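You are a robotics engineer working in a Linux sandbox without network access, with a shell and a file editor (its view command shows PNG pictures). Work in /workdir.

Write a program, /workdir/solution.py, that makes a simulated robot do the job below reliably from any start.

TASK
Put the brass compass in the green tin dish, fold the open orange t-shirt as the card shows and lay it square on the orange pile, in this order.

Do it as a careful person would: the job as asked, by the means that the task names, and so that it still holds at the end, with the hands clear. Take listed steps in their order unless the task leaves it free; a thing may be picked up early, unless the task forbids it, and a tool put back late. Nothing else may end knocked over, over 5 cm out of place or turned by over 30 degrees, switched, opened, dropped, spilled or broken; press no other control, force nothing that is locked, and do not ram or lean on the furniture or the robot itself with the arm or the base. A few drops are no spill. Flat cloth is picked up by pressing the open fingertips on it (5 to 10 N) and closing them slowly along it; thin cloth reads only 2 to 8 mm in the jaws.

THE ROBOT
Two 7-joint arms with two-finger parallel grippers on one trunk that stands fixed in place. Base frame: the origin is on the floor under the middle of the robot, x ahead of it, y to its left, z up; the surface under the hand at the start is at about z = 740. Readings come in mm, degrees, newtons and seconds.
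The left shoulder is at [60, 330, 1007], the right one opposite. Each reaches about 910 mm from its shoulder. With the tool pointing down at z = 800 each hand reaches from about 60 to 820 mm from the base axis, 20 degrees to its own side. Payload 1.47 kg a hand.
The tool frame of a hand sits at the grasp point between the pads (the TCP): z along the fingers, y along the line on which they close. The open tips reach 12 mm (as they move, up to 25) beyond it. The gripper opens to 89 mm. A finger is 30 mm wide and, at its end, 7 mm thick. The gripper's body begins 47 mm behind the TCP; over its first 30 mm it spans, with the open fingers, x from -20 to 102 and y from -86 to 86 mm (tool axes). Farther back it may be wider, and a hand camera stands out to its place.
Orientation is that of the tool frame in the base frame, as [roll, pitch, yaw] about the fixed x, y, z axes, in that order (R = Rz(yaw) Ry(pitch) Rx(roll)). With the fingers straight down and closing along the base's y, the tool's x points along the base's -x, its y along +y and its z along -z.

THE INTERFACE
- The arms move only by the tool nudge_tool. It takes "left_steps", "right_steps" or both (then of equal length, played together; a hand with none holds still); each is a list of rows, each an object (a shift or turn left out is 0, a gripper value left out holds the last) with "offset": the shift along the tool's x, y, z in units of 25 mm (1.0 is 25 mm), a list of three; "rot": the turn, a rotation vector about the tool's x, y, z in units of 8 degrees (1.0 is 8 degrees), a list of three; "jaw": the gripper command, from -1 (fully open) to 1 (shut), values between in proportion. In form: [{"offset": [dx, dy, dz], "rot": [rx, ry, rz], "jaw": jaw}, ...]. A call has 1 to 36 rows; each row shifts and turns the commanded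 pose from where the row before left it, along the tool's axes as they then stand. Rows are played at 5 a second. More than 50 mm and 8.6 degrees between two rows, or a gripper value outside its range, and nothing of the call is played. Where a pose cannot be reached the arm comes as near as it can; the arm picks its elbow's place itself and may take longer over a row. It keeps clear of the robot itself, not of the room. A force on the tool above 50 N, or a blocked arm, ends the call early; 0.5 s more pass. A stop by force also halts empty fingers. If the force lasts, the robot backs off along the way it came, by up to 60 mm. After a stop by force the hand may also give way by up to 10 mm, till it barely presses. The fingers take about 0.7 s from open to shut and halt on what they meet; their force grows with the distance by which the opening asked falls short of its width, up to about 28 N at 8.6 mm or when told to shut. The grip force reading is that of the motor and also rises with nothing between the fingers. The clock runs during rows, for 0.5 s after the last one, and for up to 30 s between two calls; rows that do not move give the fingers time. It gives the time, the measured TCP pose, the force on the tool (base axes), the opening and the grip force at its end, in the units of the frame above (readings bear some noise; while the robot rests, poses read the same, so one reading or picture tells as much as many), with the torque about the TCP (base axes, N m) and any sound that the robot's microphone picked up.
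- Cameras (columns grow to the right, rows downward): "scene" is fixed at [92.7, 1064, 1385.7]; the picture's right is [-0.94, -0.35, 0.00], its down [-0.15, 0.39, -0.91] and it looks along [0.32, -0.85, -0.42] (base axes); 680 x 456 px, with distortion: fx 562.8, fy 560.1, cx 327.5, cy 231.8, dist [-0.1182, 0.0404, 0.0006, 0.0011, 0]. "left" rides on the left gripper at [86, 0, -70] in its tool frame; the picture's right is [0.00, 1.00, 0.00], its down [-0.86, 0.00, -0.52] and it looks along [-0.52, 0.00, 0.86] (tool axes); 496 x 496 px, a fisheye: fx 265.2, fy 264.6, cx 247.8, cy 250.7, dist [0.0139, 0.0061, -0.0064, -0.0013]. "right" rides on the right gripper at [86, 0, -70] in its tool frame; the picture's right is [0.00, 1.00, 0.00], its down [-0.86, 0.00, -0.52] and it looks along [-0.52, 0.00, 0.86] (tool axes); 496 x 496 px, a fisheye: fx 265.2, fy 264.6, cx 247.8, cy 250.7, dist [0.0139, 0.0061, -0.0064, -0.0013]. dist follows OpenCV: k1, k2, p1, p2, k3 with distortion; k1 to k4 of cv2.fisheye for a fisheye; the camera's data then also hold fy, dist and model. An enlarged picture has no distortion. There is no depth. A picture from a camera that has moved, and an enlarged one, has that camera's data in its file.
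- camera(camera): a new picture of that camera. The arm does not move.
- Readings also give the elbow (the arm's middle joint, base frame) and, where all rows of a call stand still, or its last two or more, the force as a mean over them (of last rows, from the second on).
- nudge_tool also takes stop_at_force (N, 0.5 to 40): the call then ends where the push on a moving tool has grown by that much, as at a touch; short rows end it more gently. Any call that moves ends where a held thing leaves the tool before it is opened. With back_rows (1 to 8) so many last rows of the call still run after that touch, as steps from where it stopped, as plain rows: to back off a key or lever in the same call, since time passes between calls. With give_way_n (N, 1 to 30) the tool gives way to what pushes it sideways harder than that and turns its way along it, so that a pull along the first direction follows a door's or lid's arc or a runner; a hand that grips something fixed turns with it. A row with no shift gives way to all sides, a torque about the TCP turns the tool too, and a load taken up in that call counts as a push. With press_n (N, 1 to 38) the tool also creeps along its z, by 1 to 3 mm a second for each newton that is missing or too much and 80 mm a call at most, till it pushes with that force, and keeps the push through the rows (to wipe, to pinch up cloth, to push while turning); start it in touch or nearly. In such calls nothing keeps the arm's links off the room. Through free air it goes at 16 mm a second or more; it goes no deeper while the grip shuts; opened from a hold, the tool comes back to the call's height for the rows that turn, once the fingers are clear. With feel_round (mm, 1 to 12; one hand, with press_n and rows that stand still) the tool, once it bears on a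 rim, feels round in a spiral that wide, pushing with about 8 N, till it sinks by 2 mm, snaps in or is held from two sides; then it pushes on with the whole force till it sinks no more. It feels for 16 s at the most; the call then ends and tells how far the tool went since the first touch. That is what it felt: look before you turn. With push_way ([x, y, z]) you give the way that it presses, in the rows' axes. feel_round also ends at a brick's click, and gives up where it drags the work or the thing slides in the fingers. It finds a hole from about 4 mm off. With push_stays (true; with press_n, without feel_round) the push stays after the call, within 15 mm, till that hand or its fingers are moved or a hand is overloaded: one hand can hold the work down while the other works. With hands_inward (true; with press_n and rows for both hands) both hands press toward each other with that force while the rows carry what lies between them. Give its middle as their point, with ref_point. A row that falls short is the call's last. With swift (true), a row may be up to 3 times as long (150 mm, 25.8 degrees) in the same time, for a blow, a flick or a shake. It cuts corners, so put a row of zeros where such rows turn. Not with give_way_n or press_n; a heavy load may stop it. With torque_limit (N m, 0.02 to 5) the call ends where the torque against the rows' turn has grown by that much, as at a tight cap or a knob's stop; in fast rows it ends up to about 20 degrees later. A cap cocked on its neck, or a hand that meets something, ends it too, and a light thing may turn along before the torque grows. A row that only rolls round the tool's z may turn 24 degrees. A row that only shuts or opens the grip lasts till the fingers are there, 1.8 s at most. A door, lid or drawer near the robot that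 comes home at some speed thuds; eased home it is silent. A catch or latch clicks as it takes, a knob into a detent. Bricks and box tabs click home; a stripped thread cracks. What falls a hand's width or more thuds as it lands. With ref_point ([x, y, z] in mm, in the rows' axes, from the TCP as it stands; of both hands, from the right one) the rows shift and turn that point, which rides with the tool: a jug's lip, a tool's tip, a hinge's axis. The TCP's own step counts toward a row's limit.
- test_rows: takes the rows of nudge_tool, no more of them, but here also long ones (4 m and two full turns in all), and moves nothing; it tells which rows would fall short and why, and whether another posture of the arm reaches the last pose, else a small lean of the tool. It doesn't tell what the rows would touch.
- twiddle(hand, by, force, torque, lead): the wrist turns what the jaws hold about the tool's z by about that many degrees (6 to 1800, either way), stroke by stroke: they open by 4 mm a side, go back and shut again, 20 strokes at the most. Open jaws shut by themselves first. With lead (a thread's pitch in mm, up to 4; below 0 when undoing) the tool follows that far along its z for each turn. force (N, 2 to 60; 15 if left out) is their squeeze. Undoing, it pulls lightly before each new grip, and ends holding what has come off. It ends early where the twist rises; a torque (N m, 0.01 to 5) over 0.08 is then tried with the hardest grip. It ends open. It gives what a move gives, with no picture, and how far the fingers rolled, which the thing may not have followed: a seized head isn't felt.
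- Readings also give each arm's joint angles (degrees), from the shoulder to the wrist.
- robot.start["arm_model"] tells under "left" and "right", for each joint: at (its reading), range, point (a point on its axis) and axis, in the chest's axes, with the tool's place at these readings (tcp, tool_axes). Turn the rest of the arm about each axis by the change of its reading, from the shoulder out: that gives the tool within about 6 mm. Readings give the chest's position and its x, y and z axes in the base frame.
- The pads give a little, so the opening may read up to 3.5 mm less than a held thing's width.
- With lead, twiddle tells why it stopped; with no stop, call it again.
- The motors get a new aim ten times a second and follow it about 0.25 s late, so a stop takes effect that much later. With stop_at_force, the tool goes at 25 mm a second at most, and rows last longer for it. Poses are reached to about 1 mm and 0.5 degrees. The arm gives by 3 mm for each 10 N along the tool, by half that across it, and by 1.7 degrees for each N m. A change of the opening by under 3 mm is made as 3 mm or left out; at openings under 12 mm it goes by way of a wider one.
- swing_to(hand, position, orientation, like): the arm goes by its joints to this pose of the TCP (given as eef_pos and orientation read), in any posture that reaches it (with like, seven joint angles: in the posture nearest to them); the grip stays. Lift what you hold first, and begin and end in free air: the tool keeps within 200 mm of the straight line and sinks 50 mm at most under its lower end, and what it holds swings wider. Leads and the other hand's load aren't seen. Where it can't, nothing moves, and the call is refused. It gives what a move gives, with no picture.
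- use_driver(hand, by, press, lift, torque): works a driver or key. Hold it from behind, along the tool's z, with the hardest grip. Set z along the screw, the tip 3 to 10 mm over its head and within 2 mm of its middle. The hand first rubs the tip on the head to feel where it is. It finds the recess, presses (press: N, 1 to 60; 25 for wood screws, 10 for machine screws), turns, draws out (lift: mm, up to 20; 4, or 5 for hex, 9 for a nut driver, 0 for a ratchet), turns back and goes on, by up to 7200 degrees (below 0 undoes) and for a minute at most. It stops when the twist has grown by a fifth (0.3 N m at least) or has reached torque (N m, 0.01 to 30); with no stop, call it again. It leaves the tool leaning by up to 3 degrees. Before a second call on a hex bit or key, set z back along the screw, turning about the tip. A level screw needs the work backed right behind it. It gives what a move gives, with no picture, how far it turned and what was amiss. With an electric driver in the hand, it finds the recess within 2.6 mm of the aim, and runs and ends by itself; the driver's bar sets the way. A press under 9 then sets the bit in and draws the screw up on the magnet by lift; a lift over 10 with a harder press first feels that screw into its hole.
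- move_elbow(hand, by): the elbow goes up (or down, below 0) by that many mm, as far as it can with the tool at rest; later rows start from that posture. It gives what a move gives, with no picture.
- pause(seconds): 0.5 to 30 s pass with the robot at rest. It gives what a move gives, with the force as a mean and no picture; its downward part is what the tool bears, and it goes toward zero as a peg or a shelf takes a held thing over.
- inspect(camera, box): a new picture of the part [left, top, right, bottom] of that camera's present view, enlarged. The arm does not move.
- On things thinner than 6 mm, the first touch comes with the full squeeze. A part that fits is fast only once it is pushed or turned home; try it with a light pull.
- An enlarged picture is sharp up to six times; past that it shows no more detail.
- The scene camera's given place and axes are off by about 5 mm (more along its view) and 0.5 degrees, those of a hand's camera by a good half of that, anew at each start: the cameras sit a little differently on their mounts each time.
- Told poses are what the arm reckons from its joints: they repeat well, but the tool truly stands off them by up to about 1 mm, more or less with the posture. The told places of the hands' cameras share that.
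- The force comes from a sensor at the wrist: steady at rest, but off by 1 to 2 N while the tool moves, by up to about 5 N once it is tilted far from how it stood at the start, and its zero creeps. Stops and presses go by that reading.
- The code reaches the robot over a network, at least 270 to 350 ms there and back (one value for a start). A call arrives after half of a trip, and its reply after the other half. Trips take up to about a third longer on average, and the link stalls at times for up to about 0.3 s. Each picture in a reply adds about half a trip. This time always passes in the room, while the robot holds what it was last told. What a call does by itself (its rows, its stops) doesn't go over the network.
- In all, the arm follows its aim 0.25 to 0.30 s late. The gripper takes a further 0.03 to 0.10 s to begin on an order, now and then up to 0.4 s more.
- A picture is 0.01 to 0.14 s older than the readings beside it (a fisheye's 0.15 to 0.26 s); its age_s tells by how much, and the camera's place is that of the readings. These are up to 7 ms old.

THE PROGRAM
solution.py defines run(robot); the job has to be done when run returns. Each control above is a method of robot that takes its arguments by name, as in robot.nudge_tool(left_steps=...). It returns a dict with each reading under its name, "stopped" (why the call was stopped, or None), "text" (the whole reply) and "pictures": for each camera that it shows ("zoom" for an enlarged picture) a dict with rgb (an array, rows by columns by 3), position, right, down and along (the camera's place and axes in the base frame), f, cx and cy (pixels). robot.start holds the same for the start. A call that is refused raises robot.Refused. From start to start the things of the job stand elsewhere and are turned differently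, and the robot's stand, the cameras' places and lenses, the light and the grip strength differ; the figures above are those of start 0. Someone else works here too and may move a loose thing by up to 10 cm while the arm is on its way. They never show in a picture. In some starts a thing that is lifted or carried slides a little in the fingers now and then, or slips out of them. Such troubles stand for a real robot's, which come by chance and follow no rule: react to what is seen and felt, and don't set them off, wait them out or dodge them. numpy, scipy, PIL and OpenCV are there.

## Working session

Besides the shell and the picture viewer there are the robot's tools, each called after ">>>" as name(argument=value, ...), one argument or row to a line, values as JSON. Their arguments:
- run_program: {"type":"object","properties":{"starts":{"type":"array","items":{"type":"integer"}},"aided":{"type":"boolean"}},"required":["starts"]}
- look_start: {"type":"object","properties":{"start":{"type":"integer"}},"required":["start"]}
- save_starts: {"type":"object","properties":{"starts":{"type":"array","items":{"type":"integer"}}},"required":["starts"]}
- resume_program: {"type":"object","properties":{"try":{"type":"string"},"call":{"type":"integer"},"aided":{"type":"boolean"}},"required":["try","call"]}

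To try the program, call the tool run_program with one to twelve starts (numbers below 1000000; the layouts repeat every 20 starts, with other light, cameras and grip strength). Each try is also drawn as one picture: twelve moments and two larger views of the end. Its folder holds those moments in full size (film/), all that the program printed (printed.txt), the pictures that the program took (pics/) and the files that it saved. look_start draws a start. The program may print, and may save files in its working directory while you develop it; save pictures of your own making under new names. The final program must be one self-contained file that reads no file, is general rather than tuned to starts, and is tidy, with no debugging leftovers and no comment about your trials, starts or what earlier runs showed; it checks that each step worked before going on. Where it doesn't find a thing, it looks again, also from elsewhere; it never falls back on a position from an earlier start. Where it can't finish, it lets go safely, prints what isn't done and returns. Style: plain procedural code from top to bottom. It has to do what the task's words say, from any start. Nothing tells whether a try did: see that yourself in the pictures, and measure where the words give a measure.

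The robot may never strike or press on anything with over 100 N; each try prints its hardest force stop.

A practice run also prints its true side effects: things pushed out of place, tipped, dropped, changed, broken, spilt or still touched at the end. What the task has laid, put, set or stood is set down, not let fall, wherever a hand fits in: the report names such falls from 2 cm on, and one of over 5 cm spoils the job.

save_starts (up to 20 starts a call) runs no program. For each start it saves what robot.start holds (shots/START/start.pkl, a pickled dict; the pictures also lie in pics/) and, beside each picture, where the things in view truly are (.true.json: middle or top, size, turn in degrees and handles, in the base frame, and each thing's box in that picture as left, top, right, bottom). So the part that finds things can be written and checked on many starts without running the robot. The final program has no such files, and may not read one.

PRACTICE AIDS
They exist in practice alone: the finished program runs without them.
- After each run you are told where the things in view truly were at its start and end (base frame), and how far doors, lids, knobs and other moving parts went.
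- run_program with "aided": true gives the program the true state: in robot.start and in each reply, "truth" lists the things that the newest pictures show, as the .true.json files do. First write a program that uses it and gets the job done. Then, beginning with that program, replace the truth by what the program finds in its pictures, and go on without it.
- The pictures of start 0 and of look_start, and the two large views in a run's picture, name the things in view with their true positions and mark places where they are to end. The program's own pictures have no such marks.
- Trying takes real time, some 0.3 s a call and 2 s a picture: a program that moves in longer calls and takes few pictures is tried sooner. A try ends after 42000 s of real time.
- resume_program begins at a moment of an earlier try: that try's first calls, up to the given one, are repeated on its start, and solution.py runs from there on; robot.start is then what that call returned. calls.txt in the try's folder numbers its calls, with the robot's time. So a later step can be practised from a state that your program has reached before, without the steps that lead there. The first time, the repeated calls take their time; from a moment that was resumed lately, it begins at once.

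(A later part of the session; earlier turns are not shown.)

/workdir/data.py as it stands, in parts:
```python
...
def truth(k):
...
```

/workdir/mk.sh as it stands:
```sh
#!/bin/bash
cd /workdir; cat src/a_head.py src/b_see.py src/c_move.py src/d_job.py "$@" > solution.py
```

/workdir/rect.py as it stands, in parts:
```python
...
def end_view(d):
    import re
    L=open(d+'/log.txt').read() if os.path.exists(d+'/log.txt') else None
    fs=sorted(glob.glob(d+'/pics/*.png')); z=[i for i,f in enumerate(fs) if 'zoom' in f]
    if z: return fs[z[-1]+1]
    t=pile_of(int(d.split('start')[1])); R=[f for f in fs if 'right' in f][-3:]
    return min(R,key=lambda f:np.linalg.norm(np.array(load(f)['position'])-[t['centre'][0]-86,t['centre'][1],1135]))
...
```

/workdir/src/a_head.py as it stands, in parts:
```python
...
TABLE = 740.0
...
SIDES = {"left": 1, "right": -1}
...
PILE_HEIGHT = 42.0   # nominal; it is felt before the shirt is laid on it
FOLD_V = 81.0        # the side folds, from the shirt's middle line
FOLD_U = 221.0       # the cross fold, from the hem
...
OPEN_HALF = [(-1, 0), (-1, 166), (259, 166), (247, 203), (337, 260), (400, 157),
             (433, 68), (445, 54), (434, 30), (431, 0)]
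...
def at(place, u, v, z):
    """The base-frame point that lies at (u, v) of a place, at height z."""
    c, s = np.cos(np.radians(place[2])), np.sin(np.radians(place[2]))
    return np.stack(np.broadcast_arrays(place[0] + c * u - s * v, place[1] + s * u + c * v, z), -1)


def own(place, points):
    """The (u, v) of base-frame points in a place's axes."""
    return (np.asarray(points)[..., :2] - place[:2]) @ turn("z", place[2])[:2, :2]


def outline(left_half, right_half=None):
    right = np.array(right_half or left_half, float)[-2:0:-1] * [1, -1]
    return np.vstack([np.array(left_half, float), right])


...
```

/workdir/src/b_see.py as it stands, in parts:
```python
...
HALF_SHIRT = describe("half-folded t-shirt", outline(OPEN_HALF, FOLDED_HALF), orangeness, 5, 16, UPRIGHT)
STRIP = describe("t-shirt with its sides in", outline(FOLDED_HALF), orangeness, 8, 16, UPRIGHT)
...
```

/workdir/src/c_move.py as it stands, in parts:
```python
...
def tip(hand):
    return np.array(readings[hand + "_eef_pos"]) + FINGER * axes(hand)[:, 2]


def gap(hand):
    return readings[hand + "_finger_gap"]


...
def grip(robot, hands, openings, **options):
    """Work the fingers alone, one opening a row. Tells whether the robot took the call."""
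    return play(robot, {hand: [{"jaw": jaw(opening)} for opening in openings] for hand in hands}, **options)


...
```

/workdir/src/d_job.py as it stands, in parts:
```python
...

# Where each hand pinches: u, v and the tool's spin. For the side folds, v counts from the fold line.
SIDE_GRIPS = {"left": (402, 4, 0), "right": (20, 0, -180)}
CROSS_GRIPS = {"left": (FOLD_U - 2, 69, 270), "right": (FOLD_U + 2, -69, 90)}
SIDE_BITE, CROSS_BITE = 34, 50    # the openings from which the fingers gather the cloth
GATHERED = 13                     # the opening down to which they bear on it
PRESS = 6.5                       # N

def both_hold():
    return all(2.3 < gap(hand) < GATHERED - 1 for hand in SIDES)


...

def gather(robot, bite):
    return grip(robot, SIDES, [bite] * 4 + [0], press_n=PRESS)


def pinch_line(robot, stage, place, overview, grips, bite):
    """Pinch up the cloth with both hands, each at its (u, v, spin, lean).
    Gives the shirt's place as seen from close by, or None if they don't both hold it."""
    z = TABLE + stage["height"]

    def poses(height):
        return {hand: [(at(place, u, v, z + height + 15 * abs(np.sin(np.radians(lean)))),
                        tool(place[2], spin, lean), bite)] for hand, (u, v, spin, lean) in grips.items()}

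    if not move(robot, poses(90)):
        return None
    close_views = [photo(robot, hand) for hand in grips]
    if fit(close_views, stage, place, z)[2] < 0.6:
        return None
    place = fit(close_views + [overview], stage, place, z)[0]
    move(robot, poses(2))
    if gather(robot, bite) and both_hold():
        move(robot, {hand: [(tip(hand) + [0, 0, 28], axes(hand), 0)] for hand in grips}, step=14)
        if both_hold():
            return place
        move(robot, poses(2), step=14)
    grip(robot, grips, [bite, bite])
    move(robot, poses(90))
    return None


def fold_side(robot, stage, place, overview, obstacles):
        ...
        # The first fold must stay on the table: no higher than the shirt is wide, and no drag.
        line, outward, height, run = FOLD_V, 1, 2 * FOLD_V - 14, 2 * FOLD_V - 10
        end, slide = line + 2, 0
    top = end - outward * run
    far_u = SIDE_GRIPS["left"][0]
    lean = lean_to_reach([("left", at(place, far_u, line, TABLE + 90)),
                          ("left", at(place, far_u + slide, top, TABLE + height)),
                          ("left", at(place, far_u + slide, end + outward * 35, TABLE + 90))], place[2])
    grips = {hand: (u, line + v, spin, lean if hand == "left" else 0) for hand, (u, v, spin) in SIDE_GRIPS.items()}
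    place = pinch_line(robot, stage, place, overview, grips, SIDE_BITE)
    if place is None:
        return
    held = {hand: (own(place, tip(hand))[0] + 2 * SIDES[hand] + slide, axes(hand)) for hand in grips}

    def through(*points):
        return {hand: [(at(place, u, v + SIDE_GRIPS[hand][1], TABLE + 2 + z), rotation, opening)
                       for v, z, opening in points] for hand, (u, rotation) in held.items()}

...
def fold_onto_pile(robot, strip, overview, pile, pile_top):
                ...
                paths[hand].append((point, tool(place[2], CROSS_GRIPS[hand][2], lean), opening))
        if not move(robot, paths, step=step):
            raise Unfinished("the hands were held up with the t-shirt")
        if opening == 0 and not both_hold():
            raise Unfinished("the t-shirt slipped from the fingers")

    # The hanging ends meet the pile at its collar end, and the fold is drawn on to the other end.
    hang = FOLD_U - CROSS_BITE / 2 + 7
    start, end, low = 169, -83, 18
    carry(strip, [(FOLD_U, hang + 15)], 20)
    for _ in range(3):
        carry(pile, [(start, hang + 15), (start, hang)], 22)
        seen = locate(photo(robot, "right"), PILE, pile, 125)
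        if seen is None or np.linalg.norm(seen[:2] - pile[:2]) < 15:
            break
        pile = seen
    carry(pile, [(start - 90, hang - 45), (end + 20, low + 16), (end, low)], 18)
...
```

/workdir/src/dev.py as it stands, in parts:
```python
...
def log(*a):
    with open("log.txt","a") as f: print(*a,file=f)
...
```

```bash
cd /workdir; sed -i 's/    if z: return fs\[z\[-1\]+1\]/    z=[i for i in z if i+1<len(fs)]\n    if z: return fs[z[-1]+1]/' rect.py; python fl.py 14 15 16 17
```

```text
   k    L    R Wmax Wfol  flL  flR | strip hem mid col | hemL hemR slv1 slv2
  52  123  -84  206  174   30    2  172  171  170   13  -24   67  -35 vh 52 roll 0 
  56  122  -82  204  172   26    6  170  169  171   15  -17   68  -27 vh 52 roll 0 
  53   88 -108  196  176    8   12  172  175  174   16  -18   61  -34 vh 60 roll 4 
  57  104  -92  196  168   17   12  171  170  170   20   -3   72  -21 vh 60 roll 4 
  61  108 -102  210  169   26   15  175  175  176   18  -17   71  -42 vh 60 roll 4 
  55  100  -94  195  174   12    9  178  178  180   32  -17   61  -38 vh 68 roll 0 iron
  59   98  -94  192  175    9    8  178  175  175   19  -17   66  -35 vh 68 roll 0 iron
  60  103  -94  198  178   16    4  177  174  168   25  -18   67  -44 vh 68 roll 0 iron
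  63   95 -102  196  174   14    9  172  167  170   20  -20   69  -27 vh 68 roll 0 iron
  54   92  -97  190  169   13    8  174  170  170   21  -19   68  -39 vh 68 roll 5 
  58  103  -90  193  173   19    1  172  169  172   20  -17   67  -28 vh 68 roll 5 
  62  100  -97  198  174   14   10  176  174  175   23  -18   70  -22 vh 68 roll 5 
b14 med  102  -94  196  174   14    8  173  172  172   20  -18   68  -34
  65  100 -100  200  174   18    8  167  168  172   14   -8   72  -20 bite 50 press 10
  73  106 -103  209  170   22   18  171  172  172   17  -15   69  -27 bite 50 press 10
  64  109  -94  202  171   26    6  173  169  170   18   -5   80  -33 bite 50 press 6
  68  102  -90  192  170   20    4  166  166  168   19  -13   70  -17 bite 50 press 6
  71  124 -112  236  183   36   17  171  172  179   13  -23   11  -39 bite 58 press 10
  75  102  -94  196  172   21    4  170  170  171   20  -16   69  -33 bite 58 press 10
  66   99 -103  202  176   12   14  168  170  178   13   -9   70  -45 bite 58 press 6
  70   98 -105  204  172   14   18  171  170  174   21  -10   68  -23 bite 58 press 6
b15 med  102 -102  202  172   20   11  170  170  172   18  -12   70  -30
1000  100 -113  212  176   16   22  172  169  173  nan  nan  nan  nan 
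1002  106 -111  218  176   20   22  178  172  173  nan  nan  nan  nan 
1003   96 -109  204  172   14   18  173  168  171  nan  nan  nan  nan 
1005  104  -96  200  167   19   14  176  169  165  nan  nan  nan  nan 
1006   96 -106  202  176   14   10  160  162  168  nan  nan  nan  nan 
1007  107 -104  211  169   25   17  168  164  168  nan  nan  nan  nan 
1008   99 -101  200  174   19    8  170  166  167  nan  nan  nan  nan 
1009   94 -102  196  171   15   10  167  169  170  nan  nan  nan  nan 
1010  104 -108  212  178   18   15  170  169  171  nan  nan  nan  nan 
b16 med  100 -106  204  174   18   15  170  169  170  nan  nan  nan  nan
  76  108  -90  198  172   19    8  168  170  173  nan  nan  nan  nan A
  80  108  -97  206  172   22   12  166  164  169  nan  nan  nan  nan A
  84  105 -104  208  170   21   18  170  165  168  nan  nan  nan  nan A
  77  104 -114  219  180   19   20  166  167  168  nan  nan  nan  nan B
  81  108 -100  208  177   25    6  169  167  170  nan  nan  nan  nan B
  85  105  -98  202  172   18   12  170  168  169  nan  nan  nan  nan B
  78  114  -96  209  170   28   12  169  167  170  nan  nan  nan  nan C
  82  104  -98  203  170   18   15  170  170  171  nan  nan  nan  nan C
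  86   92  -92  184  166   10   10  168  167  166  nan  nan  nan  nan C
  79  117  -86  204  170   29    4  164  164  168  nan  nan  nan  nan E
  83   98  -90  188  164   12   12  172  169  165  nan  nan  nan  nan E
  87   92 -104  196  174    9   13  170  166  166  nan  nan  nan  nan E
b17 med  105  -97  203  171   19   12  169  167  169  nan  nan  nan  nan
```

```bash
cd /workdir; python - <<'E'
p='src/d_job.py'; s=open(p).read()
s=s.replace('''def gather(robot, bite):
    return grip(robot, SIDES, [bite] * 4 + [0], press_n=PRESS)


''','')
s=s.replace('''    if gather(robot, bite) and both_hold():
''','''    if grip(robot, grips, [bite] * 4 + [GATHERED] * 2, press_n=PRESS) and both_hold():
''')
s=s.replace('''GATHERED = 13                     # the opening down to which they bear on it
''','''GATHERED = 3                      # the opening to which they close on it, less than its thickness
''')
s=s.replace('2.3 < gap(hand) < GATHERED - 1','2.3 < gap(hand) < 15')
s=s.replace('''# Where each hand pinches: u, v and the tool's spin. For the side folds, v counts from the fold line.
SIDE_GRIPS = {"left": (402, 4, 0), "right": (20, 0, -180)}
CROSS_GRIPS = {"left": (FOLD_U - 2, 69, 270), "right": (FOLD_U + 2, -69, 90)}
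''','''# Where each hand pinches: (u, spin of the tool) on a side fold, (u, v, spin) on the cross fold.
SIDE_GRIPS = {"left": (402, 0), "right": (20, -180)}
CROSS_GRIPS = {"left": (FOLD_U - 2, FOLD_V - 14, 270), "right": (FOLD_U + 2, 14 - FOLD_V, 90)}
''')
s=s.replace('''(u, line + v, spin, lean if hand == "left" else 0) for hand, (u, v, spin) in SIDE_GRIPS''','''(u, line, spin, lean if hand == "left" else 0) for hand, (u, spin) in SIDE_GRIPS''')
s=s.replace('at(place, u, v + SIDE_GRIPS[hand][1], TABLE + 2 + z)','at(place, u, v, TABLE + 2 + z)')
s=s.replace('start, end, low = 169, -83, 18','start, end, low = 169, -86, 18')
open(p,'w').write(s)
p='src/a_head.py'; s=open(p).read()
s=s.replace('FOLD_V = 81.0','FOLD_V = 85.0')
open(p,'w').write(s)
E
cat > exp/v6.py <<'E'
def tlog(robot,tag,F):
    t=robot.truth.get("orange t-shirt")
    if t: P=np.array(t["own_corners"]+[t["neck"]]+[tip("left"),tip("right")]); log("  ",tag,np.round(np.c_[own(F,P),P[:,2]]).astype(int).tolist())
_loc2=locate
def setV(V):
    global FOLD_V
    FOLD_V=V; H=[(-1, 0), (-1, V + 3), (422, V + 2), (426, 68), (437, 54), (424, 30), (421, 0)]
    HALF_SHIRT["outline"]=outline(OPEN_HALF,H); STRIP["outline"]=outline(H)
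def hang_hook(robot):
    global locate
    def l(picture,thing,near,within,*a):
        import sys
        if sys._getframe(1).f_code.co_name=="fold_onto_pile": tlog(robot,"HANG",near)
        return _loc2(picture,thing,near,within,*a)
    locate=l
def variant(robot,k):
    m=k%4; V=(84,84,87,87)[m]; e=(14,8,14,8)[m]; log("VARIANT V",V,"in",e); setV(V); hang_hook(robot)
    CROSS_GRIPS.update(left=(FOLD_U-2,V-e,270),right=(FOLD_U+2,e-V,90))
E
./mk.sh src/dev.py exp/v6.py
```

```text
(no output)
```

>>> run_program(
  starts=[88,89,90,91,92,93,94,95,96,97,98,99],
  aided=true,
)

```text
start 88: the program ran to its end; ended at 161 s after 75 calls; force stops 0; side effects: none; picture: runs/018_start88/film.png
truly, at the start (base frame, mm): brass compass middle [420.0, -151.0, 791.0], turned -76.0 degrees; compass dish top [650.0, -165.0, 744.0], turned -89.0 degrees; orange t-shirt middle [521.0, 216.0, 742.0], its own corners (two of the hem, then the upper outer ends) [[271.0, 353.0, 742.0], [312.0, 22.0, 742.0], [666.0, -21.0, 743.0], [604.0, 480.0, 743.0]], the middle of its top edge [722.0, 240.0, 742.0], 100% lying open; folded orange t-shirt middle [424.0, -157.0, 771.0], turned -100.0 degrees; folded orange t-shirt middle [433.0, -159.0, 750.0], turned -102.0 degrees; green tin dish middle [650.0, -165.0, 750.0], turned -89.0 degrees; folding card middle [822.0, -99.0, 873.0], turned -90.0 degrees
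truly, at the end (base frame, mm): brass compass middle [651.0, -167.0, 753.0], turned -76.0 degrees; compass dish top [650.0, -165.0, 744.0], turned -89.0 degrees; orange t-shirt middle [419.0, -155.0, 793.0], its own corners (two of the hem, then the upper outer ends) [[542.0, -118.0, 788.0], [528.0, -205.0, 791.0], [466.0, -154.0, 787.0], [435.0, -203.0, 794.0]], the middle of its top edge [522.0, -174.0, 789.0], 28% lying open; folded orange t-shirt middle [424.0, -157.0, 771.0], turned -100.0 degrees; folded orange t-shirt middle [433.0, -160.0, 750.0], turned -102.0 degrees; green tin dish middle [650.0, -165.0, 750.0], turned -89.0 degrees
Done: the compass is in the dish and the folded t-shirt lies on the pile.

start 89: the program ran to its end; ended at 161 s after 75 calls; force stops 0; side effects: none; picture: runs/018_start89/film.png
truly, at the start (base frame, mm): brass compass middle [380.0, -172.0, 791.0], turned -67.0 degrees; compass dish top [598.0, -186.0, 744.0], turned -85.0 degrees; orange t-shirt middle [471.0, 216.0, 742.0], its own corners (two of the hem, then the upper outer ends) [[221.0, 353.0, 742.0], [262.0, 22.0, 742.0], [616.0, -21.0, 743.0], [554.0, 480.0, 743.0]], the middle of its top edge [672.0, 241.0, 742.0], 100% lying open; folded orange t-shirt middle [385.0, -177.0, 771.0], turned -91.0 degrees; folded orange t-shirt middle [395.0, -175.0, 750.0], turned -93.0 degrees; green tin dish middle [598.0, -186.0, 750.0], turned -85.0 degrees; folding card middle [779.0, -138.0, 873.0], turned -91.0 degrees
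truly, at the end (base frame, mm): brass compass middle [597.0, -191.0, 753.0], turned -62.0 degrees; compass dish top [598.0, -186.0, 744.0], turned -85.0 degrees; orange t-shirt middle [382.0, -173.0, 793.0], its own corners (two of the hem, then the upper outer ends) [[492.0, -112.0, 789.0], [491.0, -219.0, 789.0], [428.0, -149.0, 787.0], [423.0, -222.0, 800.0]], the middle of its top edge [487.0, -163.0, 787.0], 28% lying open; folded orange t-shirt middle [385.0, -177.0, 771.0], turned -91.0 degrees; folded orange t-shirt middle [395.0, -175.0, 750.0], turned -93.0 degrees; green tin dish middle [598.0, -186.0, 750.0], turned -85.0 degrees; folding card middle [779.0, -138.0, 873.0], turned -91.0 degrees
Done: the compass is in the dish and the folded t-shirt lies on the pile.

start 90: the program ran to its end; ended at 171 s after 76 calls; force stops 0; side effects: none; picture: runs/018_start90/film.png
truly, at the start (base frame, mm): brass compass middle [366.0, -224.0, 791.0], turned -50.0 degrees; compass dish top [595.0, -183.0, 744.0], turned -100.0 degrees; orange t-shirt middle [455.0, 223.0, 742.0], its own corners (two of the hem, then the upper outer ends) [[204.0, 359.0, 742.0], [246.0, 29.0, 742.0], [601.0, -13.0, 743.0], [537.0, 488.0, 743.0]], the middle of its top edge [656.0, 248.0, 742.0], 100% lying open; folded orange t-shirt middle [371.0, -227.0, 771.0], turned -74.0 degrees; folded orange t-shirt middle [381.0, -216.0, 750.0], turned -77.0 degrees; green tin dish middle [595.0, -183.0, 750.0], turned -100.0 degrees; folding card middle [784.0, -115.0, 873.0], turned -89.0 degrees
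truly, at the end (base frame, mm): brass compass middle [596.0, -186.0, 753.0], turned -59.0 degrees; compass dish top [595.0, -183.0, 744.0], turned -100.0 degrees; orange t-shirt middle [368.0, -222.0, 792.0], its own corners (two of the hem, then the upper outer ends) [[455.0, -122.0, 787.0], [495.0, -239.0, 790.0], [402.0, -187.0, 787.0], [426.0, -261.0, 795.0]], the middle of its top edge [467.0, -194.0, 789.0], 29% lying open; folded orange t-shirt middle [371.0, -227.0, 771.0], turned -74.0 degrees; folded orange t-shirt middle [381.0, -216.0, 750.0], turned -77.0 degrees; green tin dish middle [595.0, -183.0, 750.0], turned -100.0 degrees; folding card middle [784.0, -115.0, 873.0], turned -89.0 degrees
Done: the compass is in the dish and the folded t-shirt lies on the pile.

start 91: the program ran to its end; ended at 164 s after 76 calls; force stops 0; side effects: none; picture: runs/018_start91/film.png
truly, at the start (base frame, mm): brass compass middle [405.0, -257.0, 791.0], turned -62.0 degrees; compass dish top [631.0, -222.0, 744.0], turned -78.0 degrees; orange t-shirt middle [521.0, 216.0, 742.0], its own corners (two of the hem, then the upper outer ends) [[271.0, 353.0, 742.0], [312.0, 22.0, 742.0], [666.0, -21.0, 743.0], [604.0, 481.0, 743.0]], the middle of its top edge [722.0, 241.0, 742.0], 100% lying open; folded orange t-shirt middle [410.0, -261.0, 771.0], turned -86.0 degrees; folded orange t-shirt middle [422.0, -255.0, 750.0], turned -89.0 degrees; green tin dish middle [631.0, -222.0, 750.0], turned -78.0 degrees; folding card middle [851.0, -7.0, 873.0], turned -91.0 degrees
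truly, at the end (base frame, mm): brass compass middle [631.0, -221.0, 753.0], turned -50.0 degrees; compass dish top [631.0, -222.0, 744.0], turned -78.0 degrees; orange t-shirt middle [408.0, -261.0, 792.0], its own corners (two of the hem, then the upper outer ends) [[506.0, -196.0, 791.0], [517.0, -292.0, 791.0], [459.0, -239.0, 787.0], [461.0, -283.0, 793.0]], the middle of its top edge [514.0, -255.0, 789.0], 30% lying open; folded orange t-shirt middle [410.0, -261.0, 771.0], turned -86.0 degrees; folded orange t-shirt middle [422.0, -255.0, 750.0], turned -89.0 degrees; green tin dish middle [631.0, -222.0, 750.0], turned -78.0 degrees
Done: the compass is in the dish and the folded t-shirt lies on the pile.

start 92: the program ran to its end; ended at 169 s after 75 calls; force stops 0; side effects: none; picture: runs/018_start92/film.png
truly, at the start (base frame, mm): brass compass middle [363.0, -168.0, 791.0], turned -82.0 degrees; compass dish top [604.0, -73.0, 744.0], turned -71.0 degrees; orange t-shirt middle [471.0, 266.0, 742.0], its own corners (two of the hem, then the upper outer ends) [[221.0, 403.0, 742.0], [262.0, 72.0, 742.0], [616.0, 29.0, 743.0], [554.0, 530.0, 743.0]], the middle of its top edge [672.0, 290.0, 742.0], 100% lying open; folded orange t-shirt middle [366.0, -174.0, 771.0], turned -106.0 degrees; folded orange t-shirt middle [376.0, -173.0, 750.0], turned -108.0 degrees; green tin dish middle [604.0, -73.0, 750.0], turned -71.0 degrees; folding card middle [794.0, -1.0, 873.0], turned -87.0 degrees
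truly, at the end (base frame, mm): brass compass middle [606.0, -73.0, 753.0], turned -63.0 degrees; compass dish top [604.0, -73.0, 744.0], turned -71.0 degrees; orange t-shirt middle [359.0, -171.0, 794.0], its own corners (two of the hem, then the upper outer ends) [[475.0, -161.0, 794.0], [449.0, -241.0, 791.0], [400.0, -179.0, 786.0], [389.0, -216.0, 793.0]], the middle of its top edge [466.0, -189.0, 789.0], 29% lying open; folded orange t-shirt middle [366.0, -174.0, 771.0], turned -106.0 degrees; folded orange t-shirt middle [376.0, -173.0, 750.0], turned -108.0 degrees; green tin dish middle [604.0, -73.0, 750.0], turned -71.0 degrees
Done: the compass is in the dish and the folded t-shirt lies on the pile.

start 93: the program ran to its end; ended at 168 s after 75 calls; force stops 0; side effects: none; picture: runs/018_start93/film.png
truly, at the start (base frame, mm): brass compass middle [422.0, -116.0, 791.0], turned -86.0 degrees; compass dish top [644.0, -216.0, 744.0], turned -84.0 degrees; orange t-shirt middle [521.0, 266.0, 742.0], its own corners (two of the hem, then the upper outer ends) [[271.0, 403.0, 742.0], [311.0, 72.0, 742.0], [666.0, 29.0, 743.0], [604.0, 531.0, 743.0]], the middle of its top edge [722.0, 291.0, 742.0], 100% lying open; folded orange t-shirt middle [425.0, -122.0, 771.0], turned -110.0 degrees; folded orange t-shirt middle [434.0, -119.0, 750.0], turned -113.0 degrees; green tin dish middle [644.0, -216.0, 750.0], turned -84.0 degrees; folding card middle [826.0, -103.0, 873.0], turned -89.0 degrees
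truly, at the end (base frame, mm): brass compass middle [645.0, -217.0, 753.0], turned -81.0 degrees; compass dish top [644.0, -216.0, 744.0], turned -84.0 degrees; orange t-shirt middle [423.0, -118.0, 793.0], its own corners (two of the hem, then the upper outer ends) [[543.0, -104.0, 788.0], [509.0, -203.0, 794.0], [486.0, -110.0, 788.0], [462.0, -171.0, 794.0]], the middle of its top edge [523.0, -148.0, 788.0], 28% lying open; folded orange t-shirt middle [425.0, -122.0, 771.0], turned -110.0 degrees; folded orange t-shirt middle [434.0, -119.0, 750.0], turned -113.0 degrees; green tin dish middle [644.0, -216.0, 750.0], turned -84.0 degrees
Done: the compass is in the dish and the folded t-shirt lies on the pile.

start 94: the program ran to its end; ended at 167 s after 76 calls; force stops 0; side effects: none; picture: runs/018_start94/film.png
truly, at the start (base frame, mm): brass compass middle [344.0, -270.0, 791.0], turned -66.0 degrees; compass dish top [600.0, -254.0, 744.0], turned -98.0 degrees; orange t-shirt middle [471.0, 166.0, 742.0], its own corners (two of the hem, then the upper outer ends) [[221.0, 303.0, 742.0], [262.0, -28.0, 742.0], [616.0, -71.0, 743.0], [554.0, 430.0, 743.0]], the middle of its top edge [672.0, 191.0, 742.0], 100% lying open; folded orange t-shirt middle [349.0, -275.0, 771.0], turned -89.0 degrees; folded orange t-shirt middle [359.0, -272.0, 750.0], turned -92.0 degrees; green tin dish middle [600.0, -254.0, 750.0], turned -98.0 degrees
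truly, at the end (base frame, mm): brass compass middle [600.0, -255.0, 753.0], turned -73.0 degrees; compass dish top [600.0, -254.0, 744.0], turned -98.0 degrees; orange t-shirt middle [341.0, -266.0, 793.0], its own corners (two of the hem, then the upper outer ends) [[457.0, -208.0, 793.0], [458.0, -303.0, 791.0], [381.0, -249.0, 786.0], [388.0, -301.0, 795.0]], the middle of its top edge [442.0, -256.0, 788.0], 29% lying open; folded orange t-shirt middle [349.0, -275.0, 771.0], turned -89.0 degrees; folded orange t-shirt middle [359.0, -272.0, 750.0], turned -92.0 degrees; green tin dish middle [600.0, -254.0, 750.0], turned -98.0 degrees; folding card middle [793.0, -130.0, 873.0], turned -91.0 degrees
Done: the compass is in the dish and the folded t-shirt lies on the pile.

start 95: the program ran to its end; ended at 161 s after 76 calls; force stops 0; side effects: none; picture: runs/018_start95/film.png
truly, at the start (base frame, mm): brass compass middle [350.0, -144.0, 791.0], turned -60.0 degrees; compass dish top [571.0, -126.0, 744.0], turned -91.0 degrees; orange t-shirt middle [471.0, 266.0, 742.0], its own corners (two of the hem, then the upper outer ends) [[221.0, 403.0, 742.0], [262.0, 72.0, 742.0], [616.0, 29.0, 743.0], [554.0, 530.0, 743.0]], the middle of its top edge [672.0, 290.0, 742.0], 100% lying open; folded orange t-shirt middle [356.0, -149.0, 771.0], turned -84.0 degrees; folded orange t-shirt middle [367.0, -140.0, 750.0], turned -86.0 degrees; green tin dish middle [571.0, -126.0, 750.0], turned -91.0 degrees; folding card middle [785.0, -31.0, 873.0], turned -87.0 degrees
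truly, at the end (base frame, mm): brass compass middle [570.0, -130.0, 753.0], turned -61.0 degrees; compass dish top [571.0, -126.0, 744.0], turned -91.0 degrees; orange t-shirt middle [353.0, -143.0, 792.0], its own corners (two of the hem, then the upper outer ends) [[457.0, -71.0, 788.0], [461.0, -175.0, 794.0], [396.0, -109.0, 787.0], [413.0, -163.0, 791.0]], the middle of its top edge [457.0, -124.0, 788.0], 30% lying open; folded orange t-shirt middle [356.0, -149.0, 771.0], turned -84.0 degrees; folded orange t-shirt middle [367.0, -140.0, 750.0], turned -86.0 degrees; green tin dish middle [571.0, -126.0, 750.0], turned -91.0 degrees
Done: the compass is in the dish and the folded t-shirt lies on the pile.

start 96: the program ran to its end; ended at 155 s after 75 calls; force stops 0; side effects: none; picture: runs/018_start96/film.png
truly, at the start (base frame, mm): brass compass middle [388.0, -221.0, 791.0], turned -63.0 degrees; compass dish top [609.0, -144.0, 744.0], turned -98.0 degrees; orange t-shirt middle [471.0, 216.0, 742.0], its own corners (two of the hem, then the upper outer ends) [[221.0, 353.0, 742.0], [262.0, 22.0, 742.0], [616.0, -21.0, 743.0], [554.0, 480.0, 743.0]], the middle of its top edge [672.0, 241.0, 742.0], 100% lying open; folded orange t-shirt middle [393.0, -226.0, 771.0], turned -87.0 degrees; folded orange t-shirt middle [404.0, -220.0, 750.0], turned -90.0 degrees; green tin dish middle [609.0, -144.0, 750.0], turned -98.0 degrees; folding card middle [788.0, -76.0, 873.0], turned -87.0 degrees
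truly, at the end (base frame, mm): brass compass middle [608.0, -142.0, 753.0], turned -72.0 degrees; compass dish top [609.0, -144.0, 744.0], turned -98.0 degrees; orange t-shirt middle [387.0, -220.0, 793.0], its own corners (two of the hem, then the upper outer ends) [[494.0, -152.0, 788.0], [495.0, -273.0, 793.0], [443.0, -199.0, 787.0], [438.0, -259.0, 797.0]], the middle of its top edge [491.0, -208.0, 787.0], 29% lying open; folded orange t-shirt middle [393.0, -226.0, 771.0], turned -87.0 degrees; folded orange t-shirt middle [404.0, -220.0, 750.0], turned -90.0 degrees; green tin dish middle [609.0, -144.0, 750.0], turned -98.0 degrees
Done: the compass is in the dish and the folded t-shirt lies on the pile.

start 97: the program ran to its end; ended at 157 s after 75 calls; force stops 0; side effects: none; picture: runs/018_start97/film.png
truly, at the start (base frame, mm): brass compass middle [338.0, -149.0, 791.0], turned -63.0 degrees; compass dish top [570.0, -193.0, 744.0], turned -78.0 degrees; orange t-shirt middle [471.0, 266.0, 742.0], its own corners (two of the hem, then the upper outer ends) [[221.0, 403.0, 742.0], [262.0, 72.0, 742.0], [616.0, 29.0, 743.0], [554.0, 530.0, 743.0]], the middle of its top edge [672.0, 290.0, 742.0], 100% lying open; folded orange t-shirt middle [343.0, -154.0, 771.0], turned -87.0 degrees; folded orange t-shirt middle [354.0, -148.0, 750.0], turned -89.0 degrees; green tin dish middle [570.0, -193.0, 750.0], turned -78.0 degrees
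truly, at the end (base frame, mm): brass compass middle [572.0, -193.0, 753.0], turned -51.0 degrees; compass dish top [570.0, -193.0, 744.0], turned -78.0 degrees; orange t-shirt middle [338.0, -155.0, 793.0], its own corners (two of the hem, then the upper outer ends) [[445.0, -82.0, 790.0], [447.0, -173.0, 796.0], [396.0, -128.0, 787.0], [389.0, -192.0, 798.0]], the middle of its top edge [441.0, -142.0, 791.0], 30% lying open; folded orange t-shirt middle [343.0, -154.0, 771.0], turned -87.0 degrees; folded orange t-shirt middle [354.0, -148.0, 750.0], turned -90.0 degrees; green tin dish middle [570.0, -193.0, 750.0], turned -78.0 degrees; folding card middle [784.0, -102.0, 873.0], turned -93.0 degrees
Done: the compass is in the dish and the folded t-shirt lies on the pile.

start 98: the program ran to its end; ended at 163 s after 76 calls; force stops 0; side effects: none; picture: runs/018_start98/film.png
truly, at the start (base frame, mm): brass compass middle [426.0, -194.0, 791.0], turned -72.0 degrees; compass dish top [647.0, -200.0, 744.0], turned -102.0 degrees; orange t-shirt middle [521.0, 166.0, 742.0], its own corners (two of the hem, then the upper outer ends) [[271.0, 303.0, 742.0], [312.0, -28.0, 742.0], [666.0, -71.0, 743.0], [604.0, 431.0, 743.0]], the middle of its top edge [722.0, 191.0, 742.0], 100% lying open; folded orange t-shirt middle [431.0, -200.0, 771.0], turned -96.0 degrees; folded orange t-shirt middle [441.0, -202.0, 750.0], turned -99.0 degrees; green tin dish middle [647.0, -200.0, 750.0], turned -102.0 degrees
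truly, at the end (base frame, mm): brass compass middle [649.0, -197.0, 753.0], turned -83.0 degrees; compass dish top [647.0, -200.0, 744.0], turned -102.0 degrees; orange t-shirt middle [425.0, -192.0, 792.0], its own corners (two of the hem, then the upper outer ends) [[538.0, -154.0, 790.0], [536.0, -262.0, 791.0], [462.0, -167.0, 788.0], [471.0, -239.0, 794.0]], the middle of its top edge [529.0, -205.0, 789.0], 29% lying open; folded orange t-shirt middle [431.0, -200.0, 771.0], turned -96.0 degrees; folded orange t-shirt middle [441.0, -202.0, 750.0], turned -99.0 degrees; green tin dish middle [647.0, -200.0, 750.0], turned -102.0 degrees
Done: the compass is in the dish and the folded t-shirt lies on the pile.

start 99: the program ran to its end; ended at 157 s after 76 calls; force stops 0; side effects: none; picture: runs/018_start99/film.png
truly, at the start (base frame, mm): brass compass middle [378.0, -155.0, 791.0], turned -56.0 degrees; compass dish top [594.0, -264.0, 744.0], turned -96.0 degrees; orange t-shirt middle [471.0, 216.0, 742.0], its own corners (two of the hem, then the upper outer ends) [[221.0, 353.0, 742.0], [262.0, 22.0, 742.0], [616.0, -21.0, 743.0], [554.0, 480.0, 743.0]], the middle of its top edge [672.0, 241.0, 742.0], 100% lying open; folded orange t-shirt middle [383.0, -159.0, 771.0], turned -80.0 degrees; folded orange t-shirt middle [394.0, -147.0, 750.0], turned -82.0 degrees; green tin dish middle [594.0, -264.0, 750.0], turned -96.0 degrees; folding card middle [787.0, -142.0, 873.0], turned -88.0 degrees
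truly, at the end (base frame, mm): brass compass middle [595.0, -264.0, 753.0], turned -63.0 degrees; compass dish top [594.0, -264.0, 744.0], turned -96.0 degrees; orange t-shirt middle [376.0, -155.0, 792.0], its own corners (two of the hem, then the upper outer ends) [[467.0, -84.0, 790.0], [492.0, -196.0, 790.0], [431.0, -125.0, 787.0], [432.0, -177.0, 801.0]], the middle of its top edge [478.0, -128.0, 787.0], 29% lying open; folded orange t-shirt middle [383.0, -159.0, 771.0], turned -80.0 degrees; folded orange t-shirt middle [394.0, -147.0, 750.0], turned -82.0 degrees; green tin dish middle [594.0, -264.0, 750.0], turned -96.0 degrees; folding card middle [787.0, -142.0, 873.0], turned -88.0 degrees
Done: the compass is in the dish and the folded t-shirt lies on the pile.
```

```bash
cd /workdir; python fl.py 18; python meas.py 18 2>/dev/null; python rect.py 18 0; for d in runs/018*; do grep -h HANG $d/log.txt; done
```

```text
   k    L    R Wmax Wfol  flL  flR | strip hem mid col | hemL hemR slv1 slv2
  88  102  -97  198  174   18    7  174  172  172  nan  nan  nan  nan V 84 in 14
  92  106  -96  202  186   16    0  180  182  183  nan  nan  nan  nan V 84 in 14
  96  108 -102  210  177   14   18  178  176  182  nan  nan  nan  nan V 84 in 14
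  89  102  -96  198  172   20    7  175  171  173  nan  nan  nan  nan V 84 in 8
  93  112 -102  214  175   24   14  170  169  169  nan  nan  nan  nan V 84 in 8
  97  106 -103  208  182   18    8  172  168  170  nan  nan  nan  nan V 84 in 8
  90  102 -104  206  175   15   16  182  174  170  nan  nan  nan  nan V 87 in 14
  94  116  -90  205  178   22    4  173  172  175  nan  nan  nan  nan V 87 in 14
  98  108  -97  205  174   16   14  180  174  174  nan  nan  nan  nan V 87 in 14
  91  106 -110  216  186   15   16  170  178  180  nan  nan  nan  nan V 87 in 8
  95  109 -106  214  182   19   14  182  178  180  nan  nan  nan  nan V 87 in 8
  99  116  -99  215  183   21   11  180  177  183  nan  nan  nan  nan V 87 in 8
b18 med  107 -100  208  178   18   12  177  174  174  nan  nan  nan  nan
start  L80  R80   L0   R0 L-80 R-80 Wcol Wfol farL farR farM nrL  nrR  pr_u pr_v  ang  top
  88  100  -96   94  -94   84  -90  197  174  102  104   99 -114 -112  -54   -0 -1.0  813 V 84 in 14
  89  102  -96   94  -92   83  -89  198  172  108  103   97 -108 -110  -48    2  4.0  812 V 84 in 8
  90  100  -98   96  -98   88  -88  197  175  104  110  102 -109 -110  -49    3 -1.5  812 V 87 in 14
  91  104 -110   98 -102   92  -94  214  186  101  104   98 -108 -109  -51   -2 -0.8  814 V 87 in 8
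  92  106  -96   98  -96   90  -96  202  185  111  100   95 -116 -116  -56    8  2.5  815 V 84 in 14
  93  111  -95   98  -92   87  -88  206  175  104  104   96 -112 -108  -53    6  2.8  818 V 84 in 8
  94  106  -89  106  -86   92  -85  196  178  106  108   98 -111 -108  -58    8  6.0  822 V 87 in 14
  95  108 -104  102  -98   90  -92  212  182  107  102   98 -108 -111  -51    2  0.8  815 V 87 in 8
  96  107 -102  102  -92   94  -83  208  177  106  100   94 -114 -112  -55   11  2.5  812 V 84 in 14
  97  106  -98   99 -100   87  -95  203  182  100  104   96 -116 -114  -58   -2  2.2  815 V 84 in 8
  98  108  -93   98  -90   92  -82  200  174  105  107   96 -112 -110  -54   10 -0.5  811 V 87 in 14
  99  112  -96  106  -96   95  -88  208  183  105  100   94 -116 -115  -53    7  4.2  811 V 87 in 8
mean  106  -98   99  -95   89  -89  203  178  105  104   97 -112 -111  -53    4  1.8  814
sd    3.6  5.3  3.7  4.6  3.7  4.3  5.9  4.6  3.0  3.1  2.3  3.0  2.5  3.1  4.2  2.3  3.1
   HANG [[164, 50, 777], [165, -25, 775], [153, 8, 849], [177, -42, 884], [200, -2, 799], [168, 71, 984], [169, -72, 984]]
   HANG [[160, 59, 778], [160, -39, 779], [158, 24, 844], [182, -42, 863], [199, 10, 796], [168, 78, 986], [169, -80, 984]]
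   HANG [[163, 65, 777], [164, -50, 773], [169, 25, 855], [177, -51, 861], [198, 3, 799], [168, 74, 985], [169, -76, 984]]
   HANG [[168, 56, 785], [165, -26, 778], [159, 15, 843], [190, -20, 850], [198, 5, 795], [169, 81, 985], [169, -81, 983]]
   HANG [[163, 38, 783], [161, -40, 786], [156, 4, 854], [176, -33, 861], [197, 10, 792], [168, 71, 983], [169, -73, 983]]
   HANG [[161, 46, 780], [163, -48, 779], [174, 28, 842], [178, -36, 849], [203, 5, 794], [168, 77, 984], [169, -78, 984]]
   HANG [[163, 48, 772], [165, -30, 775], [154, 14, 839], [186, -37, 852], [187, 5, 796], [169, 75, 982], [169, -75, 983]]
   HANG [[161, 61, 778], [161, -42, 785], [165, 30, 850], [178, -23, 846], [197, 10, 793], [169, 80, 984], [170, -82, 984]]
   HANG [[168, 58, 776], [165, -53, 779], [171, 18, 837], [183, -39, 855], [201, 7, 795], [169, 73, 982], [170, -72, 984]]
   HANG [[165, 62, 776], [167, -23, 778], [160, 25, 837], [182, -39, 852], [196, 7, 794], [168, 77, 983], [170, -79, 983]]
   HANG [[163, 43, 781], [160, -50, 772], [157, 21, 858], [180, -38, 856], [200, -1, 798], [169, 74, 985], [169, -75, 984]]
   HANG [[158, 45, 786], [156, -51, 783], [163, 25, 843], [182, -35, 853], [194, 4, 793], [169, 81, 984], [169, -82, 984]]
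```

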